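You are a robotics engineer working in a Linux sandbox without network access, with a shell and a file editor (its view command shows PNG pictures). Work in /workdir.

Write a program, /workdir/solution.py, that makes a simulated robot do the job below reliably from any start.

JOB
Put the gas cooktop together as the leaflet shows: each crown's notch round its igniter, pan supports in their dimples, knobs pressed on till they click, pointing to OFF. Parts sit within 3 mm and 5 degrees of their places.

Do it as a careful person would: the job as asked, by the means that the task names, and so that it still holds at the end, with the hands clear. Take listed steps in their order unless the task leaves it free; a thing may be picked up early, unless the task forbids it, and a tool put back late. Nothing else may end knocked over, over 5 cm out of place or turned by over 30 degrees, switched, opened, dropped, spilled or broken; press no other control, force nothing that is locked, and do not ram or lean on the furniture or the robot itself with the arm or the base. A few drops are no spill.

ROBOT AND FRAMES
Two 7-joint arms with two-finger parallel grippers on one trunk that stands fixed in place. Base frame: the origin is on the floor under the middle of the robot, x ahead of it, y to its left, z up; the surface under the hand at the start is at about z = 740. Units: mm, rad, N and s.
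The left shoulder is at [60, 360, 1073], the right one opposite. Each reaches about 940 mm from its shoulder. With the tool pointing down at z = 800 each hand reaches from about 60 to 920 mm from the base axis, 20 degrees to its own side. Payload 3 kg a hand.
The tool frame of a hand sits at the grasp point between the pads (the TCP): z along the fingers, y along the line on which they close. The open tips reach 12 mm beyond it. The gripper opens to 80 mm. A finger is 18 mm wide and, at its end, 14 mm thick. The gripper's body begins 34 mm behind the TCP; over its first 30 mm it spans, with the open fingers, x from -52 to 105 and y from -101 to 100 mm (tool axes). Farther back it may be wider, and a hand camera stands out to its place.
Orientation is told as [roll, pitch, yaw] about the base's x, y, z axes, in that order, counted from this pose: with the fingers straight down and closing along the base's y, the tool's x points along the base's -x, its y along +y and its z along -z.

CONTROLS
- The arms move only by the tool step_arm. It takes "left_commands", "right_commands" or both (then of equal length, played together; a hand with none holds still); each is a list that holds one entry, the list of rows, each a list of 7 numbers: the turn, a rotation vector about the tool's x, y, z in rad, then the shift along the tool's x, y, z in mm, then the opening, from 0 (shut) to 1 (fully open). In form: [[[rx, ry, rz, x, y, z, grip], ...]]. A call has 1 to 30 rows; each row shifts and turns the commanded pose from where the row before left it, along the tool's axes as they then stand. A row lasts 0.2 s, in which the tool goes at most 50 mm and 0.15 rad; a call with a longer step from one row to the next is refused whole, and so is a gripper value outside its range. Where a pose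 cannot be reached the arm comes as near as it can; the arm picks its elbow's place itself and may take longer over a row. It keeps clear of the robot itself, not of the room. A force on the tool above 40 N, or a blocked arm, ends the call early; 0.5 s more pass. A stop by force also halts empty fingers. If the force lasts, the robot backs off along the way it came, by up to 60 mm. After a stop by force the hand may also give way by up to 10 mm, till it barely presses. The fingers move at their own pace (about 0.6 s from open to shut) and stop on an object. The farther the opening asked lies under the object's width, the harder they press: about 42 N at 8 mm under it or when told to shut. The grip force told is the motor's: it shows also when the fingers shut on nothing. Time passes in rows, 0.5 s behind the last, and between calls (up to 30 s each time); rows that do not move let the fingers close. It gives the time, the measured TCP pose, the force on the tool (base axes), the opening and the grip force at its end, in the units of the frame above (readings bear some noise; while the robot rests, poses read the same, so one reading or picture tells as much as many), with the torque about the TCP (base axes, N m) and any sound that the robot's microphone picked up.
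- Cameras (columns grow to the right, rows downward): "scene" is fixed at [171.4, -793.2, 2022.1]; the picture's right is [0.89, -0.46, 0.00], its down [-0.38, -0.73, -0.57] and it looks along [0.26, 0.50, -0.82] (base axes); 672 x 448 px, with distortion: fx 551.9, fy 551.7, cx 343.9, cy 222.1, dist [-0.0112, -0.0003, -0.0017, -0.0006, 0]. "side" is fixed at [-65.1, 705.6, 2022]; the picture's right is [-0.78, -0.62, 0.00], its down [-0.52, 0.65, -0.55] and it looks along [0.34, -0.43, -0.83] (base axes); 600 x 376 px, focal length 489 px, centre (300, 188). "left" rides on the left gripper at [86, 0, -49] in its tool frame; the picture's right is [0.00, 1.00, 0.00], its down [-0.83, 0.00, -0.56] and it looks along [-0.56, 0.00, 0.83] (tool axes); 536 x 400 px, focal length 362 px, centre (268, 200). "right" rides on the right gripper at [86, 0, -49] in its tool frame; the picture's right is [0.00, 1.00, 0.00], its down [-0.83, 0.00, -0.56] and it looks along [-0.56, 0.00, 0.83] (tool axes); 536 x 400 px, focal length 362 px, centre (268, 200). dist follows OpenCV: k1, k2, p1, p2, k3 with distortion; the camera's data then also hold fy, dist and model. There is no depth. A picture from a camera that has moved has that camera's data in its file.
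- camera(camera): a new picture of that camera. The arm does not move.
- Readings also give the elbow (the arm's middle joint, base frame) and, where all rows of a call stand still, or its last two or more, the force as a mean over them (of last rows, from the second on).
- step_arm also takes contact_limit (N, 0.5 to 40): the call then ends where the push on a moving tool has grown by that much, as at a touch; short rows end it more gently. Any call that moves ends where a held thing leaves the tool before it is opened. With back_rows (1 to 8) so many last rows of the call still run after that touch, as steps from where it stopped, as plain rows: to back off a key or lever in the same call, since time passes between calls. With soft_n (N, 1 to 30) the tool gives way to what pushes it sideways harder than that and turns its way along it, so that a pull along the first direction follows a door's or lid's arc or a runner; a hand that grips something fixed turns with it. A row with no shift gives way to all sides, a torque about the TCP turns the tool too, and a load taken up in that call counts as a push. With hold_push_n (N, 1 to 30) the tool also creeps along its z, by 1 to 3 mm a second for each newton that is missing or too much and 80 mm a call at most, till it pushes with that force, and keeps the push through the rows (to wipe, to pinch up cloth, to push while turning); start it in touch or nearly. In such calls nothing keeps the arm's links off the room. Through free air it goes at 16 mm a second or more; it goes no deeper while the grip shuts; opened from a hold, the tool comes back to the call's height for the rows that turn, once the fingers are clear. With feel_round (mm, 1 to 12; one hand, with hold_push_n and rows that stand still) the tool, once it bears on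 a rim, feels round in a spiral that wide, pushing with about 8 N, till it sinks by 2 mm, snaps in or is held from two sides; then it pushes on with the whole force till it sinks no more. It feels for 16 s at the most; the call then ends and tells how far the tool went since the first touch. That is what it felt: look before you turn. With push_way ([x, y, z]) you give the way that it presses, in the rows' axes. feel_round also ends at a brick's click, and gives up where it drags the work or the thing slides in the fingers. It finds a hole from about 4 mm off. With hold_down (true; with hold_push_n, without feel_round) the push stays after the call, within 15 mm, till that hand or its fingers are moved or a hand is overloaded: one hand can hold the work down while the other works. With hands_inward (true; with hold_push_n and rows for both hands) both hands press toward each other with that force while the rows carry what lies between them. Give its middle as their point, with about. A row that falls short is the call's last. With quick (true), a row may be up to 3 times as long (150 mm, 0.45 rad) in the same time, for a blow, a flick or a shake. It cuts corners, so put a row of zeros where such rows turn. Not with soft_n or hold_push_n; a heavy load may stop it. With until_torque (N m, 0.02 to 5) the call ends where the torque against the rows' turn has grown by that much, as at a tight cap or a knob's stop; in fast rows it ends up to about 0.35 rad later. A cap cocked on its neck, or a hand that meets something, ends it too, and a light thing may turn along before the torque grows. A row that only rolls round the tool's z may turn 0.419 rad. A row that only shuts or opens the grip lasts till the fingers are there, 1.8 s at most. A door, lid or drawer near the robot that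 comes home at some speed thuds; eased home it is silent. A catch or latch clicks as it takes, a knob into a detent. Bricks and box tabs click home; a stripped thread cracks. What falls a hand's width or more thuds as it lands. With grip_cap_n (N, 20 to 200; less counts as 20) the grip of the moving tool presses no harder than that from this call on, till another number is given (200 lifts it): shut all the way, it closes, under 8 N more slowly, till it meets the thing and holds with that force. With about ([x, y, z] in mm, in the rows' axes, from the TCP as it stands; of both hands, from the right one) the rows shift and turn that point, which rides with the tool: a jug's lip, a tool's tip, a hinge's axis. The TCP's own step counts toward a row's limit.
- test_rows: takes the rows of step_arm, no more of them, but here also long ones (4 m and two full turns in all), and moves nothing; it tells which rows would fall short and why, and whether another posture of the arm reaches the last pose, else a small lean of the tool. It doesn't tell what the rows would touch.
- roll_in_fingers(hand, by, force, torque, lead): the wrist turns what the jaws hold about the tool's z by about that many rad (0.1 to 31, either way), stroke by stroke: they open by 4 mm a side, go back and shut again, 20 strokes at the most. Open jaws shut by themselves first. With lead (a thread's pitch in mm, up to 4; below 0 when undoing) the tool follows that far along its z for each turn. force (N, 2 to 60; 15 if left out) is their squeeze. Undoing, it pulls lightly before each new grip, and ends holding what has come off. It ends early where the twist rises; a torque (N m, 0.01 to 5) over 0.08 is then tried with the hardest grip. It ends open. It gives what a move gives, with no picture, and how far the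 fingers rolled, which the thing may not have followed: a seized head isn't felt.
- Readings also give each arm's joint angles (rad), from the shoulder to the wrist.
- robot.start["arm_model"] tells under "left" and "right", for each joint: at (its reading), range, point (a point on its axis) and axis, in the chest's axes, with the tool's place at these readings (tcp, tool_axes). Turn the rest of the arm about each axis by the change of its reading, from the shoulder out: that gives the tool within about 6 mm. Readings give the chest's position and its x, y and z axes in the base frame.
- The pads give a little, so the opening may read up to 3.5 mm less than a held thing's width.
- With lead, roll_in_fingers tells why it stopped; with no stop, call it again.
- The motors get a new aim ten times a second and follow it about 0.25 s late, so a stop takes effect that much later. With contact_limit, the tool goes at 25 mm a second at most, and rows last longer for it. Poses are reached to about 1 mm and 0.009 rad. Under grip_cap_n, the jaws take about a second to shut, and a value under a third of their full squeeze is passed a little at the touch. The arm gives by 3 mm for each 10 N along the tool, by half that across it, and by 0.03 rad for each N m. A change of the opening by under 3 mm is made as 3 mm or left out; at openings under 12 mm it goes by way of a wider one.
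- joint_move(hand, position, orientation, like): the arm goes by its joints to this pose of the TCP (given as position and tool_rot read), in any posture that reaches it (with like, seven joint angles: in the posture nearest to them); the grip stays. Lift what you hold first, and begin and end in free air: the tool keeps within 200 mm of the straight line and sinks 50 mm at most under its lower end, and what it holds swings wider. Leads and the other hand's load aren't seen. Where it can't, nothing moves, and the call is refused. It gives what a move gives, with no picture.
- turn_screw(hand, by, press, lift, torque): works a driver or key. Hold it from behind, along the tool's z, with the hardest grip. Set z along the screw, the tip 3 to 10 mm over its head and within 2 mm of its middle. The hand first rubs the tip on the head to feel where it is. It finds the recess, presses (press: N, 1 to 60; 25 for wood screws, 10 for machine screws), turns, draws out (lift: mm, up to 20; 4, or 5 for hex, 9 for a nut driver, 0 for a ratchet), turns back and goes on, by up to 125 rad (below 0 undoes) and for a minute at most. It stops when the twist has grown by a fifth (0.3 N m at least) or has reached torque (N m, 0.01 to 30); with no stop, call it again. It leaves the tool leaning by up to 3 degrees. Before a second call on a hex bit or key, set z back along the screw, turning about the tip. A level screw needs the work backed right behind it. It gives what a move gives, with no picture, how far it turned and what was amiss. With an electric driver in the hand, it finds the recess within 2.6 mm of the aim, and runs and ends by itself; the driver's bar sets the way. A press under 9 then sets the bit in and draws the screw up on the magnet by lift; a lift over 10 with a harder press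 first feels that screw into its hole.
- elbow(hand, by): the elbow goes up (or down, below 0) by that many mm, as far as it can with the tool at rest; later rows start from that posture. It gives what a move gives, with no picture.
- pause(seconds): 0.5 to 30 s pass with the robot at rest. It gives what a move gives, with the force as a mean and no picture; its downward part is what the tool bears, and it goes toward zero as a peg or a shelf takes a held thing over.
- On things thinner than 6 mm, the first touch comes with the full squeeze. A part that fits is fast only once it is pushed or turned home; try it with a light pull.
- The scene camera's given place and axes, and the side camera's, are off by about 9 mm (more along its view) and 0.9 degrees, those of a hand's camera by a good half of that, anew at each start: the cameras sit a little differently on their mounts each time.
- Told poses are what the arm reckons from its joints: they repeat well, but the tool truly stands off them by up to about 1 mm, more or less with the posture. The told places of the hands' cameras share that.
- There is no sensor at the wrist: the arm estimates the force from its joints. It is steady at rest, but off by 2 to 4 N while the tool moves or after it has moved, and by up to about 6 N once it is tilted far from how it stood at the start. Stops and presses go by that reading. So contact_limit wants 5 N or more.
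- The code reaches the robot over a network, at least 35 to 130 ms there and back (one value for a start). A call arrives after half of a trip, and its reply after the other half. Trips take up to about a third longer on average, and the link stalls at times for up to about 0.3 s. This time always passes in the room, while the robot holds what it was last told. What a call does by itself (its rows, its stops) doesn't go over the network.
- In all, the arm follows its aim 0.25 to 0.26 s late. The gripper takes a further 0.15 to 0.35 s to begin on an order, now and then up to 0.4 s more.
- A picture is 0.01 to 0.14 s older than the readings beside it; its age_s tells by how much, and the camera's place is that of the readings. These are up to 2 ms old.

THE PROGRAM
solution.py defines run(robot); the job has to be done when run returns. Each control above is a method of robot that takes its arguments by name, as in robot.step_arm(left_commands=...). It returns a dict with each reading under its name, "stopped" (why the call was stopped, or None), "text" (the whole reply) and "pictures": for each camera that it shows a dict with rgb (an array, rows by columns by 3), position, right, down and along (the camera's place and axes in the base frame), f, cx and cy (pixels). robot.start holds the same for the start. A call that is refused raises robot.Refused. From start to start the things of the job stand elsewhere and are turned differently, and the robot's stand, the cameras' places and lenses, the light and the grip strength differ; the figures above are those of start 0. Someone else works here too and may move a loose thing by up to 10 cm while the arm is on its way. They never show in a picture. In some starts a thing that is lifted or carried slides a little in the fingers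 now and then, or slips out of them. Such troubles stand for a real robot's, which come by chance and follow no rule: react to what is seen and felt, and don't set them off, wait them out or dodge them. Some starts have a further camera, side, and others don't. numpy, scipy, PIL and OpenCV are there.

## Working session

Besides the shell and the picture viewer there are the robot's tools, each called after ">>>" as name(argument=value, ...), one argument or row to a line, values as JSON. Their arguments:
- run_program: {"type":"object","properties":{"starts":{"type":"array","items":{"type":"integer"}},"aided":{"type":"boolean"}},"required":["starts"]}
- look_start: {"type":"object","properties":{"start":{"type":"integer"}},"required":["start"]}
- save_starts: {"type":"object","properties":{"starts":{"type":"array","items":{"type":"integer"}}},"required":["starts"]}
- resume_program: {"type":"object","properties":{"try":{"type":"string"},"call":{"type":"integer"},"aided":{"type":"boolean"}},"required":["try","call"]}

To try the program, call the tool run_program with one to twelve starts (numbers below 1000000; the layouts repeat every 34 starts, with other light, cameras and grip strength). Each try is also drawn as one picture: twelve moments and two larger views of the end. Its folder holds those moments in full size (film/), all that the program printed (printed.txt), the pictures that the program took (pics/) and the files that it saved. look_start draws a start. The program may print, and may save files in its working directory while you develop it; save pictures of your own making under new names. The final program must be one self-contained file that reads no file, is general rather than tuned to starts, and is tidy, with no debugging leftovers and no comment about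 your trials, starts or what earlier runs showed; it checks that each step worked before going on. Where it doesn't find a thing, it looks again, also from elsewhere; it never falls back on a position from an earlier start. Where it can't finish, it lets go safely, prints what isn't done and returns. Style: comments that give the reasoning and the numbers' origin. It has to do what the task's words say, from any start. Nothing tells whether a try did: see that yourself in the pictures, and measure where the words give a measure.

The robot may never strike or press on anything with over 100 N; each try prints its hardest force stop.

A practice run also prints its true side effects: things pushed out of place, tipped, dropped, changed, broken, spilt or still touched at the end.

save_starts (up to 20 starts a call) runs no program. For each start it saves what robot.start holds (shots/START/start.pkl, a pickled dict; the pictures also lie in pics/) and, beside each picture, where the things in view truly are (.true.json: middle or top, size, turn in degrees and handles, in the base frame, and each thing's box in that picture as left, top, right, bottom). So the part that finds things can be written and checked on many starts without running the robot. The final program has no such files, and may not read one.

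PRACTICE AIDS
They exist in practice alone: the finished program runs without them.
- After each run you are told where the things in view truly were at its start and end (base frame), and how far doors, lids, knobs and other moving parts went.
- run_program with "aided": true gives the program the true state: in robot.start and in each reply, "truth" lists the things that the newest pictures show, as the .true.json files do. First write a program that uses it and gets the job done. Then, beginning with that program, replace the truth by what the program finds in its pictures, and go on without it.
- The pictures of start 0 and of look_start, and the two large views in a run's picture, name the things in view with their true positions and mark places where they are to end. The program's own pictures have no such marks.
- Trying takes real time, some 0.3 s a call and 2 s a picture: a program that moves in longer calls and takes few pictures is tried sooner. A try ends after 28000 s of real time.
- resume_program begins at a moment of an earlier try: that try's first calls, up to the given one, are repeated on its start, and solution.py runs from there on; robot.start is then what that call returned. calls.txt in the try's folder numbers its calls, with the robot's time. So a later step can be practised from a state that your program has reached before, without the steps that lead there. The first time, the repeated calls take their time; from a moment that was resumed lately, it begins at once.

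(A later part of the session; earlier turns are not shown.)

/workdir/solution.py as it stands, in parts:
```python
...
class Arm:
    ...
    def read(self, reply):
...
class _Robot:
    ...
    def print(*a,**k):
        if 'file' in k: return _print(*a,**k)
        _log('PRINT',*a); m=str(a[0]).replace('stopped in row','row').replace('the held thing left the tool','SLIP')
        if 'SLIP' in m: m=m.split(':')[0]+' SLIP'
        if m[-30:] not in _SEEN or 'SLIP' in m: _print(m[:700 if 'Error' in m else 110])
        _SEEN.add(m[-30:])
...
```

View /workdir/v/m.png

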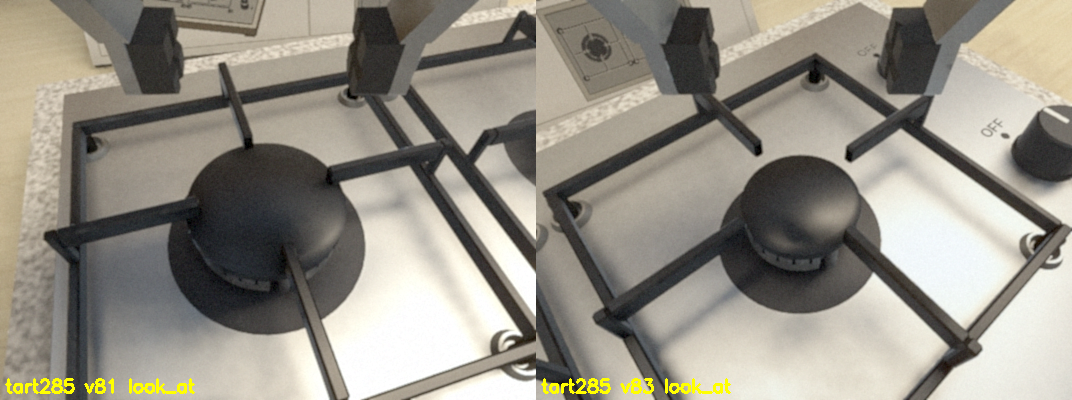

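```bash
cd /workdir && python dev/yaws.py knob 32; python dev/yaws.py crown 32 | tail -1; sed -n '446,484p' runs/039_start239/trace.txt | cut -c1-190 | grep -v LOOK | tail -26
```

```text
98
-180 0.4 -0.1 0.2
-170 -4.2 0.5 -0.6 -0.0 -0.5
-160 -0.4
-140 -0.5
-110 -0.7 -0.6
-100 -0.4
-70 -1.0 2.9 -0.2
-60 0.5
-30 -1.1
10 -3.7 0.3
70 -0.8
90 0.1 0.4 0.0 0.3 1.1 -0.1
100 0.3 -2.4 0.1 0.2 0.3 0.4 1.7 0.1 1.7 -1.2 -0.1 -0.0 1.2 -2.7 -0.1 0.0 0.1 0.4 0.6 1.3 -0.6 -0.3 -0.2 -0.2 0.4 0.5 1.1 1.4 -3.1 -2.8 -0.5 -0.1 0.2 -0.1 -0.1 0.8
110 0.4 0.9 0.4 0.4 -0.7 -0.3 0.7 0.9 -0.3 -0.1 0.4 0.9 1.2 1.7 -0.1 0.3 0.4 -0.0 0.0 0.4
120 0.0 1.0 0.7 -0.9 0.1 2.2 -0.5 1.0
130 -0.4
140 0.8
160 -1.7 0.1 -0.5
170 -0.1
180 0.4
[(-170.2, -4.2, '039_start239'), (-69.9, 2.9, '037_start251'), (9.8, -3.7, '039_start242'), (99.7, -2.4, '032_start215'), (100.0, -2.7, '039_start239'), (100.2, -3.1, '033_start227'), (100.2, -2.8, '039_start241'), (120.0, 2.2, '039_start289')]
[]
  551     fit refit m0.87 n120 d [-0.3, 0.4, -0.0] rpy[-0.0, -0.0, 0.0] -> [609.9, -329.3, 740.0] 89.7
  551     fit watch m0.85 n147 d [-0.0, 0.0, -0.0] rpy[0.0, -0.0, 0.9] -> [609.9, -329.3, 740.0] 88.6
  552  #364 close_on r 3  [610.0, -328.8, 832.6] [-0.1, -0.2, -81.6] f [0.7, -0.1, -1.3] w 49.6 e [254.0, -277.0, 1323.0]  
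  555  #365 close_on r 12 {'contact_limit': 8} [610.0, -328.8, 784.9] [-0.1, -0.2, -81.1] f [0.1, 1.8, 0.3] w 49.6 e [280.0, -270.0, 1297.0]  
  555     fit refit m0.89 n164 d [-0.2, -0.5, -0.0] rpy[0.0, -0.0, 0.0] -> [609.8, -329.8, 740.0] 88.6
  557  #367 close_on r 7 {'contact_limit': 8} [609.8, -330.2, 762.7] [0.2, 0.1, -81.6] f [1.9, -0.5, 0.2] w 49.6 e [293.0, -270.0, 1284.0]  
  557     fit refit m0.86 n121 d [-0.0, -0.0, 0.0] rpy[0.0, -0.0, -0.0] -> [609.7, -329.8, 740.0] 88.6
  559  #369 clasp r 2  [609.8, -330.2, 762.8] [0.2, 0.1, -81.6] f [1.9, -0.6, 0.3] w 33.3 e [293.0, -270.0, 1284.0]  
  559 TOOK near knob right c3.8 [609.9, -329.3, 763.0] [-81.4, 0.0, 0.0] direct
  564  #371 line_up r 20  [558.0, -258.8, 849.7] [0.4, 0.3, 45.9] f [-0.2, 0.0, -1.1] w 33.3 e [219.0, -313.0, 1354.0]  
  569  #372 line_up r 20  [500.1, -177.7, 850.4] [0.1, 0.4, -170.2] f [0.8, 0.1, -0.7] w 32.6 e [202.0, -325.0, 1365.0]  
  569     fit check_hold m0.57 n119 d [1.1, 0.2, -2.8] rpy[-0.0, 0.2, -0.0] -> [501.8, -177.4, 824.8] -0.0
  569     hold [1.5, -0.1, 25.6] part [501.8, -177.4, 824.8] rpy[-0.0, -0.1, -0.0] []
  569     fit plate_in m0.72 n76 d [-0.1, 0.4, -0.3] rpy[-0.0, -0.0, -0.0] -> [555.2, -34.2, 789.7] -0.0
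  570  #374 line_up r 3  [498.2, -177.4, 848.1] [0.1, 0.4, -170.2] f [0.0, 0.7, -2.2] w 32.6 e [203.0, -325.0, 1365.0]  
  570     fit check_hold m0.60 n119 d [-0.5, -0.0, -0.5] rpy[0.0, -0.1, 0.0] -> [499.4, -177.1, 822.0] -0.0
  570     hold [1.0, -0.1, 26.2] part [499.4, -177.1, 822.0] rpy[-0.0, -0.2, -0.0] []
  570     fit plate_in m0.72 n76 d [-0.4, 0.4, -0.1] rpy[-0.0, -0.0, -0.0] -> [554.9, -34.2, 789.9] -0.0
  571  #376 line_up r 3  [498.3, -177.5, 846.9] [-0.3, 0.1, -169.7] f [-0.3, 0.7, -1.0] w 32.6 e [203.0, -322.0, 1364.0]  
  575  #377 put_home r 13 {'contact_limit': 6} [499.0, -177.8, 820.6] [-0.1, 0.3, -170.1] f [1.5, -0.1, -1.3] w 32.6 e [224.0, -319.0, 1352.0]  
  576  #378 put_home r 8 {'contact_limit': 6} [499.1, -177.9, 820.1] [-0.1, 0.3, -170.1] f [0.1, -0.2, 0.1] w 32.6 e [224.0, -319.0, 1352.0]  stopped in row 3 (right hand): the force on the 
  579  #379 put_home r 18 {'contact_limit': 30} [499.7, -177.4, 817.2] [0.3, 0.6, -170.4] f [1.3, 1.3, 0.1] w 33.0 e [227.0, -317.0, 1351.0] snap stopped in row 15 (right hand): the force on
  581  #380 let_go r 2  [498.5, -177.6, 817.1] [0.3, 0.6, -170.4] f [-0.6, -0.7, 0.6] w 50.0 e [226.0, -317.0, 1351.0]  
  583  #381 let_go r 6  [499.1, -177.7, 872.0] [0.3, 0.6, -170.4] f [1.0, 0.8, -0.8] w 50.0 e [183.0, -324.0, 1374.0]  
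  583     fit plate_in m0.70 n85 d [0.0, 0.3, -0.2] rpy[-0.0, -0.0, -0.0] -> [555.3, -34.3, 789.8] -0.0
  583     fit seen_home m0.94 n162 d [-0.8, -0.2, -0.6] rpy[0.0, 0.5, -4.2] -> [499.5, -177.4, 791.1] -4.2
```

```bash
cd /workdir && sed -n '413,446p' runs/039_start242/trace.txt | cut -c1-190; cat src/20_view.py
```

```text
  465  #323 take r 12  [719.4, -205.5, 831.7] [0.2, 0.1, 74.1] f [-1.2, -1.6, 1.4] w 49.6 e [330.0, -347.0, 1256.0]  
  466  #324 take r 2  [719.4, -205.5, 832.0] [0.2, 0.0, 74.1] f [-1.3, -1.6, 1.3] w 49.6 e [330.0, -347.0, 1256.0]  
  466  LOOK v081 watch
  466     fit refit m0.94 n127 d [0.3, 1.0, -0.0] rpy[0.0, 0.0, -0.0] -> [719.2, -204.2, 740.0] 74.0
  466     fit watch m0.92 n157 d [-0.0, -0.0, -0.0] rpy[0.0, -0.0, -0.1] -> [719.2, -204.2, 740.0] 73.9
  467  #326 close_on r 4  [719.2, -204.0, 831.9] [0.1, 0.1, 83.6] f [0.4, -0.8, 2.5] w 49.6 e [331.0, -351.0, 1255.0]  
  470  #327 close_on r 12 {'contact_limit': 8} [718.5, -204.0, 784.6] [0.1, 0.1, 84.1] f [-1.2, -0.1, 1.6] w 49.6 e [346.0, -349.0, 1230.0]  
  470  LOOK v082 close_on
  470     fit refit m0.89 n179 d [-0.1, 0.3, 0.0] rpy[0.0, -0.0, -0.0] -> [719.1, -203.9, 740.0] 73.9
  472  #329 close_on r 7 {'contact_limit': 8} [719.1, -203.9, 763.8] [0.1, 0.1, 84.2] f [-1.1, -0.9, 3.0] w 49.6 e [353.0, -347.0, 1217.0]  
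  472  LOOK v083 close_on
  472     fit refit m0.85 n128 d [-0.1, -0.1, 0.0] rpy[-0.0, 0.0, -0.0] -> [719.0, -203.9, 740.0] 73.9
  473  #331 close_on r 3 {'contact_limit': 8} [719.2, -203.8, 762.5] [-0.3, -0.4, 83.7] f [0.3, 0.7, 3.2] w 49.6 e [353.0, -348.0, 1217.0]  
  475  #332 clasp r 2  [719.2, -203.8, 762.4] [-0.3, -0.4, 83.7] f [0.2, 0.6, 3.0] w 33.3 e [353.0, -348.0, 1217.0]  
  475 TOOK near knob right c12.9 [719.2, -204.2, 763.0] [83.9, 0.0, 0.0] direct
  481  #334 line_up r 23  [350.3, -175.7, 851.0] [-0.2, -0.3, 9.7] f [0.3, -0.8, 1.7] w 32.8 e [96.0, -316.0, 1395.0]  
  481  LOOK v084 line_up
  481     fit check_hold m0.95 n74 d [-0.2, 0.1, -0.2] rpy[0.0, -0.1, 0.0] -> [349.9, -175.7, 828.4] -0.1
  481     hold [0.5, 0.1, 22.6] part [349.9, -175.7, 828.4] rpy[-0.2, 0.1, -0.1] []
  481     fit plate_in m0.81 n107 d [-0.3, 0.2, -0.0] rpy[-0.0, 0.0, 0.1] -> [404.6, -34.2, 790.0] 0.1
  482  #336 line_up r 3  [350.2, -177.9, 844.3] [0.2, -0.4, 9.7] f [1.0, -0.2, 2.5] w 32.8 e [105.0, -316.0, 1393.0]  
  482  LOOK v085 line_up
  482     fit check_hold m0.79 n74 d [0.1, 0.0, -0.1] rpy[0.0, -0.0, -0.0] -> [349.8, -177.7, 821.6] -0.1
  482     hold [0.4, 0.1, 22.7] part [349.8, -177.7, 821.6] rpy[0.3, 0.1, -0.1] []
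  482     fit plate_in m0.73 n95 d [-0.5, -0.3, 0.0] rpy[-0.0, 0.0, 0.1] -> [404.5, -34.6, 790.0] 0.1
  483  #338 line_up r 3  [350.1, -177.9, 844.7] [-0.1, -0.3, 10.0] f [0.1, 0.6, 2.8] w 32.8 e [105.0, -316.0, 1393.0]  
  486  #339 put_home r 13 {'contact_limit': 6} [350.3, -177.8, 816.9] [-0.1, -0.3, 10.0] f [-1.5, -0.2, 4.6] w 33.1 e [150.0, -318.0, 1384.0]  
  488  #340 put_home r 8 {'contact_limit': 6} [350.6, -177.7, 815.7] [-0.1, -0.3, 10.0] f [0.3, -0.1, 4.8] w 33.1 e [152.0, -318.0, 1384.0]  stopped in row 5 (right hand): the force on the t
  490  #341 put_home r 18 {'contact_limit': 30} [349.9, -177.6, 814.3] [-0.1, -0.4, 10.1] f [-0.5, -0.9, 6.0] w 33.1 e [154.0, -319.0, 1383.0] snap stopped in row 8 (right hand): the force o
  492  #342 let_go r 2  [350.9, -177.8, 814.7] [-0.1, -0.3, 10.1] f [-1.0, -0.1, 3.8] w 49.9 e [155.0, -319.0, 1383.0]  
  493  #343 let_go r 6  [350.6, -178.0, 869.0] [-0.1, -0.4, 10.1] f [-0.2, -0.9, 1.7] w 49.9 e [68.0, -318.0, 1397.0]  
  493  LOOK v086 inspect
  493     fit plate_in m0.79 n117 d [-0.5, -0.5, 0.2] rpy[0.0, -0.0, -0.0] -> [404.5, -34.9, 790.2] -0.0
  493     fit seen_home m0.86 n178 d [0.6, -0.0, -0.5] rpy[0.2, -0.2, -3.7] -> [350.1, -177.9, 791.7] -3.7
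# ---------------------------------------------------------------------------- pictures

# The hand camera's nominal place in the tool frame; it looks 34 degrees off the fingers.
CAMERA_TILT = np.arctan2(0.5628, 0.8266)
CAMERA_IN_TOOL = Pose(np.array([85.7, 0.0, -49.2]),
                      turn([0, -CAMERA_TILT, 0]) @ turn(np.pi / 2 * UP))


def finger_pieces(opening):
    """Corners of both fingers in the tool frame: the pad, and the shank that slants outward."""
    inner = opening / 2
    pad = box((-9.5, 9.5), (inner - 1, inner + 15), (-5.5, 12.5))
    shank = np.vstack([box((-10, 10), (inner + 8, inner + 15), (-5,)),
                       box((-12, 12), (inner + 14, inner + 27), (-20, -36))])
    return [points * (1, side, 1) for points in (pad, shank) for side in (1, -1)]


def sample(image, pixels):
    return np.stack([map_coordinates(layer, [pixels[..., 1], pixels[..., 0]], order=1, mode="nearest")
                     for layer in image.transpose(2, 0, 1)], axis=-1)


class View:
    """A picture of a hand camera, with the pose of the tool that it was taken from."""

    def __init__(self, picture, tcp, opening, mount):
        rgb = picture["rgb"].astype(np.float32)
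        # The root brings out edges in the hand's shadow, and leaves those in mid-grey as they are.
        self.levels = 2 * np.sqrt(110 * (rgb + 6))
        # Logarithms make contrasts independent of the exposure.  Layers: brightness,
        # red over green, blue over red.
        red, green, blue = np.log(cv2.GaussianBlur(rgb, (0, 0), 0.7) + 8).transpose(2, 0, 1)
        self.tones = np.dstack([(red + green + blue) / 3, red - green, blue - red])
        self.focal = picture["f"]
        self.centre = np.array([picture["cx"], picture["cy"]]) - 0.5
        # The camera's axes are told with more digits than the tool's.
        axes = np.column_stack([picture["right"], picture["down"], picture["along"]])
        self.tool = Pose(np.array(tcp, float),
                         Rotation.from_matrix(axes).as_matrix() @ CAMERA_IN_TOOL.R.T)
        self.opening = opening
        self.set_mount(mount)

    def set_mount(self, mount):
        """mount: the camera's shift and turn from its nominal place, in its own axes."""
        self.camera = self.tool * CAMERA_IN_TOOL * Pose(mount[:3], turn(mount[3:]))
        self.open = np.zeros(self.levels.shape[:2], np.uint8)
        self.open[3:-3, 3:-3] = 1
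        for piece in finger_pieces(self.opening):
            self.cover(self.tool(piece), self.open, margin=4)

    def project(self, points):
        local = (points - self.camera.p) @ self.camera.R
        return self.centre + self.focal * local[..., :2] / np.maximum(local[..., 2:], 1.0)

    def hull(self, points):
        return cv2.convexHull(np.clip(self.project(points), -5000, 5000).astype(np.float32))

    def cover(self, points, mask, margin=0):
        """Clear the mask where a convex body with these corners shows."""
        hull = np.round(self.hull(points)).astype(np.int32)
        cv2.fillConvexPoly(mask, hull, 0)
        if margin:
            cv2.polylines(mask, [hull], True, 0, 2 * margin)

    def open_except(self, bodies):
        mask = self.open.copy()
        for body in bodies:
            self.cover(body, mask, margin=2)
        return mask

    def shows(self, pixels, mask=None):
        mask = self.open if mask is None else mask
        column, row = np.round(pixels[..., 0]).astype(int), np.round(pixels[..., 1]).astype(int)
        return mask[np.clip(row, 0, mask.shape[0] - 1), np.clip(column, 0, mask.shape[1] - 1)] > 0

    def tones_at(self, points, mask=None):
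        """The tones where these points show, NaN where they don't."""
        pixels = self.project(points)
        return np.where(self.shows(pixels, mask)[..., None], sample(self.tones, pixels), np.nan)

    def aim(self, z):
        """The point at this height that shows in the middle of the picture."""
        along = self.camera.R[:, 2]
        return self.camera.p + along * (z - self.camera.p[2]) / along[2]

    def scale_at(self, point):
        """Millimetres per pixel."""
        return np.linalg.norm(point - self.camera.p) / self.focal


class Grid:
    """A raster over a level rectangle, onto which pictures are laid out as maps."""

    def __init__(self, xs, ys, cell):
        self.cell = cell
        self.x, self.y = np.meshgrid(np.arange(*xs, cell), np.arange(*ys, cell), indexing="ij")

    @staticmethod
    def around(point, reach, cell):
        return Grid((point[0] - reach, point[0] + reach), (point[1] - reach, point[1] + reach), cell)

    def lay_out(self, view, image, z, mask=None):
        """The image on the plane at height z, and where the view shows that plane."""
        pixels = view.project(np.dstack([self.x, self.y, np.full_like(self.x, z, float)]))
        pixels = np.clip(pixels, -9, 9999).astype(np.float32)
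        laid = cv2.remap(image, pixels, None, cv2.INTER_LINEAR, borderMode=cv2.BORDER_REPLICATE)
        return laid, view.shows(pixels, mask)

    def peaks(self, score, least, apart, most):
        score = np.nan_to_num(score, nan=-np.inf)
        size = int(2 * apart / self.cell) + 1
        rows, columns = np.nonzero((score == maximum_filter(score, size)) & (score > least))
        order = np.argsort(-score[rows, columns])[:most]
        return list(zip(rows[order], columns[order]))

    def point(self, cell, z):
        return np.array([self.x[cell], self.y[cell], z])

    def offsets(self, radius):
        """x and y of the cells of a square filter."""
        steps = np.arange(-np.ceil(radius / self.cell), np.ceil(radius / self.cell) + 1) * self.cell
        return np.meshgrid(steps, steps, indexing="ij")

    def ring(self, inner, outer):
        distance = np.hypot(*self.offsets(outer))
        return (distance >= inner) & (distance <= outer)


def mean_under(kernel, image, shown):
    """The weighted mean of the shown cells under the kernel; NaN where most of it isn't shown."""
    kernel = np.float32(kernel / np.abs(kernel).sum())
    total, share = (cv2.filter2D(np.float32(layer), -1, weights, borderType=cv2.BORDER_CONSTANT)
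                    for layer, weights in ((image * shown, kernel), (shown, np.abs(kernel))))
    return np.where(share > 0.45, total / np.maximum(share, 0.45), np.nan)


# ---------------------------------------------------------------------------- fitting shapes

def outline(view, shape, pose, mask):
    """Points about 3 pixels apart on a shape's outline: place, pixel, outward normal, edge."""
    corners = [pose(piece.points) for piece in shape]
    found = []
    for piece, points in zip(shape, corners):
        sight = points - view.camera.p
        if (sight @ view.camera.R[:, 2]).max() < 20 or piece.face * sight[0] @ pose.R[:, 2] > 0:
            continue
        ring = points[cv2.convexHull(view.project(points).astype(np.float32), returnPoints=False)[:, 0]]
        sides = np.roll(ring, -1, axis=0) - ring
        lengths = np.linalg.norm(sides, axis=1)
        ends = np.cumsum(lengths)
        step = max(3 * view.scale_at(ring.mean(axis=0)), ends[-1] / 200)
        along = np.linspace(0, ends[-1], max(int(ends[-1] / step), 10), endpoint=False) + 1e-3
        side = np.searchsorted(ends, along)
        direction = sides[side] / lengths[side, None]
        places = ring[side] + direction * (along - ends[side] + lengths[side])[:, None]
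        pixels = view.project(places)
        tangent = view.project(places + 0.1 * direction) - pixels
        normals = tangent[:, ::-1] * (1, -1) / (np.linalg.norm(tangent, axis=1, keepdims=True) + 1e-9)
        keep = view.shows(pixels + 2 * normals, mask) & view.shows(pixels - 2 * normals, mask)
        if not piece.face and keep.any():
            clear = np.ones_like(view.open)
            for other, other_points in zip(shape, corners):
                if not other.face and other is not piece:
                    view.cover(other_points, clear)
            keep &= view.shows(pixels + 1.5 * normals, clear)
        found.append(np.column_stack([places, pixels, normals, np.full(len(side), piece.edge)])[keep])
    found = np.vstack(found) if found else np.zeros((0, 8))
    return found[:, :3], found[:, 3:5], found[:, 5:7], found[:, 7].astype(int)


@dataclass
class Edges:
    """Edges found across an outline."""
    places: np.ndarray
    pull: np.ndarray            # pixels that the outline moves outward per mm of each axis
    gap: np.ndarray             # pixels from the outline out to the edge
    weight: np.ndarray          # 0 where no edge shows, 1 for a clear one

    def slopes(self, frame):
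        """How the outline answers shifts along the frame's axes and turns about them."""
        return np.hstack([self.pull @ frame.R, np.cross(self.places - frame.p, self.pull) @ frame.R])


def find_edges(view, shape, pose, reach, mask=None):
    """The strongest edge within reach (pixels) of each point of the shape's outline."""
    places, pixels, normals, edge = outline(view, shape, pose, mask)
    offsets = np.arange(-reach - 2, reach + 2.01, 0.5)
    profiles = sample(view.levels, pixels[:, None] + normals[:, None] * offsets[:, None])
    rise = 2 * gaussian_filter1d(profiles, 1.4, axis=1, order=1, mode="nearest")
    strength = np.where((edge == ANY)[:, None], np.sqrt((rise ** 2).mean(axis=2)),
                        np.einsum("nok,nk->no", rise, EDGE_MIX[edge]))
    middle, before, after = strength[:, 1:-1], strength[:, :-2], strength[:, 2:]
    offsets = offsets[1:-1]
    is_peak = (middle >= before) & (middle > after) & (np.abs(offsets) <= reach)
    # Of two like edges the nearer one is the likelier.
    merit = np.where(is_peak, np.maximum(middle, 0), 0) * (1 - 0.5 * (offsets / reach) ** 2).clip(0)
    best = (np.arange(len(merit)), merit.argmax(axis=1))
    bend = np.minimum(before[best] - 2 * middle[best] + after[best], -1e-6)
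    gap = offsets[best[1]] + np.clip(0.25 * (before[best] - after[best]) / bend, -0.25, 0.25)
    # Grain gives slopes of 1 to 2 grey levels per pixel.
    weight = np.where(merit[best] > 0, np.clip((middle[best] - 1.5) / 4, 0, 1), 0)
    pull = np.column_stack([((view.project(places + 0.1 * axis) - pixels) * normals).sum(axis=1) / 0.1
                            for axis in np.eye(3)])
    return Edges(places, pull, gap, weight)


def solve_step(slopes, gap, weight, so_far, spread, tolerance):
    """Least squares that gives up on far edges; the unknowns stay near zero by their spread."""
    step = np.zeros(len(spread))
    scaled = slopes * spread
    for width in (3 * tolerance, 2 * tolerance, tolerance, tolerance):
        miss = gap - slopes @ step
        trust = weight / (1 + (miss / width) ** 2) ** 2
        normal = scaled.T @ (scaled * trust[:, None]) + np.eye(len(spread))
        step = spread * np.linalg.solve(normal, scaled.T @ (trust * gap) - so_far / spread)
    return step


@dataclass
class Fit:
    pose: Pose
    match: float                # share of the visible outline that lies on an edge
    count: int                  # visible points of the outline


def fit_shape(views, shape, pose, spread, reach, frame=None, screens=()):
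    """Move a shape onto its edges.

    spread: how far the shifts along and the turns about the frame's axes may be off.
    reach: how far off the outline may be at first, in mm.
    screens: the corners of convex bodies that hide what is behind them.
    """
    frame = frame or Pose(pose.p, np.eye(3))
    spread = np.maximum(np.array(spread, float), 1e-6)
    reach = max(reach / views[0].scale_at(frame.p), 2.0)
    masks = [view.open_except(screens) for view in views]
    total = np.zeros(6)
    for width in (reach, reach, max(reach / 2, 2), max(reach / 4, 2), 2):
        edges = [find_edges(view, shape, pose.moved(total, frame), width, mask)
                 for view, mask in zip(views, masks)]
        slopes = np.vstack([edge.slopes(frame.shifted(frame.R @ total[:3])) for edge in edges])
        gap, weight = np.hstack([(edge.gap, edge.weight) for edge in edges])
        step = solve_step(slopes, gap, weight, total, spread, max(width / 3, 0.7))
        total += step
    on_edge = weight * (np.abs(gap - slopes @ step) < 1.0)
    return Fit(pose.moved(total, frame), on_edge.sum() / max(len(on_edge), 1), len(on_edge))


def calibrate(views, mount, cooktop):
    """One camera's mount and the cooktop's pose, from views of the plate with the wrist turned.

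    The mount is off by several mm and about 0.01 rad.  Each view also gets a small error of
    its own, since the told pose of the tool is off by up to 1 mm with the arm's posture.
    """
    spread = np.r_[[6.0] * 3, [0.012] * 3, 20, 20, 0.5, 1e-6, 1e-6, 0.05,
                   np.tile([0.4] * 3 + [0.002] * 3, len(views))]
    total = np.r_[mount, np.zeros(len(spread) - 6)]
    frame = Pose(cooktop.p, np.eye(3))
    for shape, reach in ((DISCS, 16), (DISCS, 10), (DISCS, 5), (COOKTOP, 2.5), (COOKTOP, 1), (COOKTOP, 0)):
        rows, gaps, weights = [], [], []
        for k, view in enumerate(views):
            own = slice(12 + 6 * k, 18 + 6 * k)
            view.set_mount(total[:6] + total[own])
            width = max(reach / view.scale_at(cooktop.p), 2.0)
            edges = find_edges(view, shape, cooktop.moved(total[6:12], frame), width)
            slopes = np.zeros((len(edges.gap), len(spread)))
            slopes[:, :6] = slopes[:, own] = -edges.slopes(view.camera)
            slopes[:, 6:12] = edges.slopes(frame)
            rows.append(slopes)
            gaps.append(edges.gap)
            weights.append(edges.weight)
        rows, gaps, weights = np.vstack(rows), np.concatenate(gaps), np.concatenate(weights)
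        step = solve_step(rows, gaps, weights, total, spread, max(reach / 2, 0.7))
        total += step
    for view in views:
        view.set_mount(total[:6])
    on_edge = weights * (np.abs(gaps - rows @ step) < 1.0)
    return total[:6], Fit(cooktop.moved(total[6:12], frame), on_edge.mean(), len(on_edge))
```

```bash
cd /workdir && python dev/build.py && python -c "
import ast;s=open('solution.py').read();ast.parse(s);print(max(len(l) for l in s.split('\n')), len(s.split('\n')))" && grep -n -i -E "open\(|pickle|truth|aided|debug|trial|start [0-9]|run [0-9]|TODO|import " solution.py; (python -m pyflakes solution.py 2>&1 | head); cat src/30_find.py
```

```text
2005 lines
110 2006
15:from dataclasses import dataclass, field, replace
16:from functools import cached_property, lru_cache
17:from itertools import islice, product
19:import cv2
20:import numpy as np
21:from scipy.ndimage import gaussian_filter1d, map_coordinates, maximum_filter
22:from scipy.spatial.transform import Rotation
python3.13: No module named pyflakes
# ---------------------------------------------------------------------------- finding things

def find_cooktop(view):
    """The plate, by its two black discs."""
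    grid = Grid.around(view.camera.p, 560, 3.0)
    laid, shown = grid.lay_out(view, view.tones[..., 0], PLATE_Z)
    spots = {}
    for size, radius in DISC_RADIUS.items():
        contrast = (mean_under(grid.ring(radius + 4, radius + 16), laid, shown)
                    - mean_under(grid.ring(radius - 14, radius - 3), laid, shown))
        spots[size] = [grid.point(cell, PLATE_Z) for cell in grid.peaks(contrast, 0.35, 40, 6)]
    fits = []
    for small, large in product(spots["small"], spots["large"]):
        x, y, _ = large - small
        if abs(np.hypot(x, y) - BURNERS["large"][1]) < 15 and y > abs(x):
            # An uncalibrated camera sees the level several mm off, hence the freedom in z.
            fit = fit_shape([view], DISCS, Pose.level(*small, np.arctan2(-x, y)), (20, 20, 10, 0, 0, 0.1), 9)
            fits.append(fit_shape([view], COOKTOP, fit.pose, (3, 3, 5, 0.01, 0.01, 0.02), 4))
    return max((fit for fit in fits if fit.match > 0.5), key=lambda fit: fit.match * fit.count, default=None)


def find_leaflet(views, cooktop):
    """The board behind the cooktop, by trying where its rim has paper inside and wood outside."""
    slope = unit(LEAFLET_TOP)
    rim = [(k * LEAFLET_TOP + (0, y, 0), way * slope)
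           for y in np.linspace(-195, 195, 12) for k, way in ((0, 1), (1, -1))]
    rim += [(k * LEAFLET_TOP + (0, 210 * side, 0), (0, -side, 0))
            for k in np.linspace(0.06, 0.94, 12) for side in (1, -1)]
    places, inward = (np.array(column, float) for column in zip(*rim))
    grid = Grid((170, 400), (-250, 400), 9.0)
    feet = cooktop(np.dstack([grid.x, grid.y, np.full_like(grid.x, TABLE_Z - PLATE_Z)]))
    screens = [cooktop(box(*SLAB))]
    masks = [view.open_except(screens) for view in views]
    table = cooktop(skin(*TABLE, (TABLE_Z - PLATE_Z,) * 2, 20))
    woods = [np.nanpercentile(view.tones_at(table, mask)[:, 2], 30) for view, mask in zip(views, masks)]
    guesses = []
    for yaw in cooktop.yaw + np.radians(np.arange(-36, 37, 3)):
        bands = [feet[:, :, None] + (places + depth * inward) @ turn(yaw * UP).T for depth in (9, -9)]
        score = 0
        for view, mask, wood in zip(views, masks, woods):
            inside, outside = (view.tones_at(band, mask)[..., 2] for band in bands)
            # Paper is about 0.27 bluer than the wood.
            score = score + np.nansum(np.clip(inside - outside, -0.25, 0.25)
                                      + 2 * np.clip(inside - wood - 0.12, -0.12, 0), axis=2)
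        cell = np.unravel_index(score.argmax(), score.shape)
        guesses.append((score[cell], Pose.level(*feet[cell], yaw)))
    score, pose = max(guesses, key=lambda guess: guess[0])
    fit = fit_shape(views, LEAFLET, pose, (10, 10, 0, 0, 0, 0.05), 8, screens=screens)
    return fit if score > 3 and fit.match > 0.3 else None


@dataclass(eq=False)
class Part:
    """A part as it was last seen."""
    kind: Kind
    pose: Pose
    match: float = 1.0

    @property
    def middle(self):
        return self.pose(self.kind.middle)

    @property
    def foot(self):
        """The point under its middle that is level with its lowest corner."""
        return np.r_[self.middle[:2], self.pose(self.kind.corners)[:, 2].min()]

    @property
    def upright(self):
        return self.pose.tilt < np.radians(4)


def has_colour(view, kind, pose, mask):
    """Whether the part stands out from what is round it as its kind does.

    Against the table a cap or knob is darker by about 1, a seal redder by 0.6, and a crown is
    neither; glare lightens the black parts' tops in places.
    """
    top = lathe([(share * kind.top_radius, kind.height) for share in (0.7, 0.85)], sides=24)
    inside = view.tones_at(pose(top), mask)
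    outside = view.tones_at(pose(lathe([(kind.radius + 7, kind.height / 2)])), mask)
    if np.isnan(inside).all() or np.isnan(outside).all():
        return False
    dark, red, _ = np.nanpercentile(inside, 30, axis=0) - np.nanmedian(outside, axis=0)
    if kind.family == "seal":
        return red > 0.25
    return red < 0.15 and (dark > -0.55 if kind.family == "crown" else dark < -0.3)


def circle_spots(view, kind, grid, z, mask, least):
    """Where the circle of a part's top shows at height z.

    A perfect circle scores 1.57, a straight edge or a corner under 0.8.
    """
    laid, shown = grid.lay_out(view, view.tones, z, mask)
    along_x, along_y = np.gradient(laid, axis=(0, 1))
    # Twice the edges' angle, as a complex number; the wood's grain stays under 0.025 a cell.
    doubled = ((along_x + 1j * along_y) ** 2).sum(axis=2)
    doubled /= (along_x ** 2 + along_y ** 2).sum(axis=2) + 0.025 ** 2
    x, y = grid.offsets(kind.top_radius + grid.cell)
    ring = grid.ring(kind.top_radius - grid.cell, kind.top_radius + grid.cell) * np.exp(2j * np.arctan2(y, x))
    score = mean_under(ring.real, doubled.real, shown) + mean_under(ring.imag, doubled.imag, shown)
    return [grid.point(cell, z) for cell in grid.peaks(score, least, kind.radius, 8)]


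def colour_spots(view, kind, grid, z, mask):
    """Where a patch of a part's size and colour shows: red, dark, or bluer than the wood."""
    tone = view.tones @ {"seal": (0, 1, 0), "crown": (0, 0, 2)}.get(kind.family, (-0.7, 0, 0))
    laid, shown = grid.lay_out(view, np.float32(tone), z, mask)
    contrast = (mean_under(grid.ring(0, 0.8 * kind.radius), laid, shown)
                - mean_under(grid.ring(kind.radius + 3, kind.radius + 12), laid, shown))
    return [grid.point(cell, z) for cell in grid.peaks(contrast, 0.2, kind.radius, 8)]


def square_spots(view, grid, level, mask, least):
    """The poses in which the thin dark square of a pan support's frame shows."""
    laid, shown = grid.lay_out(view, view.tones[..., 0], level + 18, mask)
    thin = np.minimum(cv2.morphologyEx(laid, cv2.MORPH_BLACKHAT, np.uint8(grid.ring(0, 12))), 0.6)
    x, y = grid.offsets(SUPPORT.radius)
    yaws = np.radians(np.arange(0, 90, 3))
    scores = []
    for yaw in yaws:
        out = np.maximum(np.abs(x * np.cos(yaw) + y * np.sin(yaw)), np.abs(y * np.cos(yaw) - x * np.sin(yaw)))
        scores.append(mean_under(np.abs(out - FOOT_SPAN) < 3, thin, shown))
    scores = np.nan_to_num(scores)
    return [Pose.level(*grid.point(cell, level), yaws[scores[:, cell[0], cell[1]].argmax()])
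            for cell in grid.peaks(scores.max(axis=0), least, 80, 4)]


def grid_for(view, kind, middle, reach, finest=0.8):
    """Cells of about a pixel; a support's 6 mm bars still show in coarser ones."""
    cell = 2.5 if kind is SUPPORT else max(view.scale_at(middle), finest)
    return Grid.around(middle, reach + kind.radius, cell)


def rated(kind, fit, views, masks):
    """A sighting, which counts for less if only some of the part shows."""
    corners = fit.pose(kind.corners)
    share = max(view.shows(view.project(corners), mask).mean() for view, mask in zip(views, masks))
    return Part(kind, fit.pose, fit.match * share ** 0.5)


def find_upright(view, kind, middle, reach, screens):
    """Parts of a kind that stand on the level of this point, within reach of it."""
    mask, grid, level = view.open_except(screens), grid_for(view, kind, middle, reach), middle[2]
    if kind is SUPPORT:
        poses = square_spots(view, grid, level, mask, 0.25)
    else:
        spots = circle_spots(view, kind, grid, level + kind.height, mask, 0.85)
        poses = [Pose.level(*spot[:2], level) for spot in spots]
        poses = [pose for pose in poses if has_colour(view, kind, pose, mask)]
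    found = []
    for pose in poses:
        # From afar the level may seem a mm or two off, which mustn't stay in the pose.
        spread = (5, 5, 1, 0, 0, 0.05 * (kind is SUPPORT))
        fit = fit_shape([view], kind.shape, pose, spread, 4.5, screens=screens)
        sight = fit.pose(kind.middle) - view.camera.p
        fit.pose = fit.pose.shifted(sight * (level - fit.pose.p[2]) / sight[2])
        found.append(rated(kind, fit, [view], [mask]))
    return [part for part in found if part.match > 0.5]


def attitudes(kind):
    """How a part may have come to rest: level either way up, propped on something, or on its side."""
    # For each tilt (degrees), the number of directions in which it is tried.
    tilts = {0: 1, 10: 6, 20: 8} if kind is SUPPORT else {0: 1, 180: 1, 25: 6, 155: 6, 60: 8, 120: 8, 90: 12}
    return [turn(np.radians(tilt) * heading(2 * np.pi * k / count))
            for tilt, count in tilts.items() for k in range(count)]


def find_fallen(views, kind, middle, reach, screens, free):
    """Parts of a kind that lie any way up on about the level of this point, where free(point) holds.

    Only on the table and on the plate is a level part's height known.
    """
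    masks = [view.open_except(screens) for view in views]
    level, spots, found = middle[2], [], []
    for view, mask in zip(views, masks):
        # In cells this coarse a circle still shows if it lies 13 mm higher or lower.
        grid = grid_for(view, kind, middle, reach, max(0.04 * kind.radius, 0.8))
        z = level + 0.85 * kind.height
        if kind is SUPPORT:
            seen = [pose.shifted(kind.middle) for pose in square_spots(view, grid, level, mask, 0.15)]
        else:
            seen = [Pose.level(*spot) for spot in colour_spots(view, kind, grid, z, mask)
                    + circle_spots(view, kind, grid, z, mask, 0.85)]
        for spot in seen:
            if free(spot.p) and all(np.linalg.norm(spot.p - other.p) > 7 for other, _ in spots):
                spots.append((spot, view.camera.p))
    for spot, camera in spots:
        guesses = []
        for axes in attitudes(kind):
            height = kind.resting(axes, level * UP)(kind.middle)[2]
            centre = spot.p + (camera - spot.p) * (height - spot.p[2]) / (camera[2] - spot.p[2])
            pose = kind.resting(axes @ spot.R, np.r_[centre[:2], level])
            loose = abs(axes[2, 2]) < 0.999 or level not in (TABLE_Z, PLATE_Z)
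            spread = (6, 6, 4 * loose, 0.15 * loose, 0.15 * loose, 0.15 * loose or 0.05 * (kind is SUPPORT))
            fit = fit_shape(views, kind.shape, pose, spread, 7, Pose(centre, np.eye(3)), screens)
            # A free pose fits better by chance, so it has to be clearly better to be believed;
            # all the more so a crown's or cap's on its edge.
            fit.match -= 0.1 * loose + 0.1 * (kind.family in ("crown", "cap") and abs(axes[2, 2]) < 0.8)
            guesses.append(rated(kind, fit, views, masks))
        found.append(max(guesses, key=lambda part: part.match))
    # Glare can make a black top as light as the wood, so a very good match needs no colour.
    return [part for part in found if part.match > 0.8 or part.match > 0.4 and (
        kind is SUPPORT or any(has_colour(view, kind, part.pose, mask) for view, mask in zip(views, masks)))]


def find_mark(view, kind, pose, screens=()):
    """The pose turned so that the notch or pointer lies where it shows, and how clearly it does.

    Clarity is the best turn's contrast over that of the best one elsewhere.
    """
    mask = view.open_except(screens)
    step = max(0.7, view.scale_at(pose.p))
    yaws = np.radians(np.arange(0, 360, 2))
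    contrasts = []
    for start, end in zip(kind.mark, kind.mark[1:]):
        side = np.linspace(start, end, 9)[1:-1]
        across = np.cross(end - start, UP) * step / np.linalg.norm(end - start)
        one, other = (view.tones_at(pose(points @ turn(yaws[:, None] * UP).transpose(0, 2, 1)), mask)
                      for points in (side + across, side - across))
        contrasts.append(np.nan_to_num(np.linalg.norm(one - other, axis=2)).mean(axis=1))
    # All three sides have to show.
    score = np.prod(np.add(contrasts, 0.02), axis=0) ** (1 / 3)
    yaw = yaws[score.argmax()]
    return pose * Pose.level(0, 0, 0, yaw), score.max() / score[np.abs(wrap(yaws - yaw)) > 0.7].max()
```

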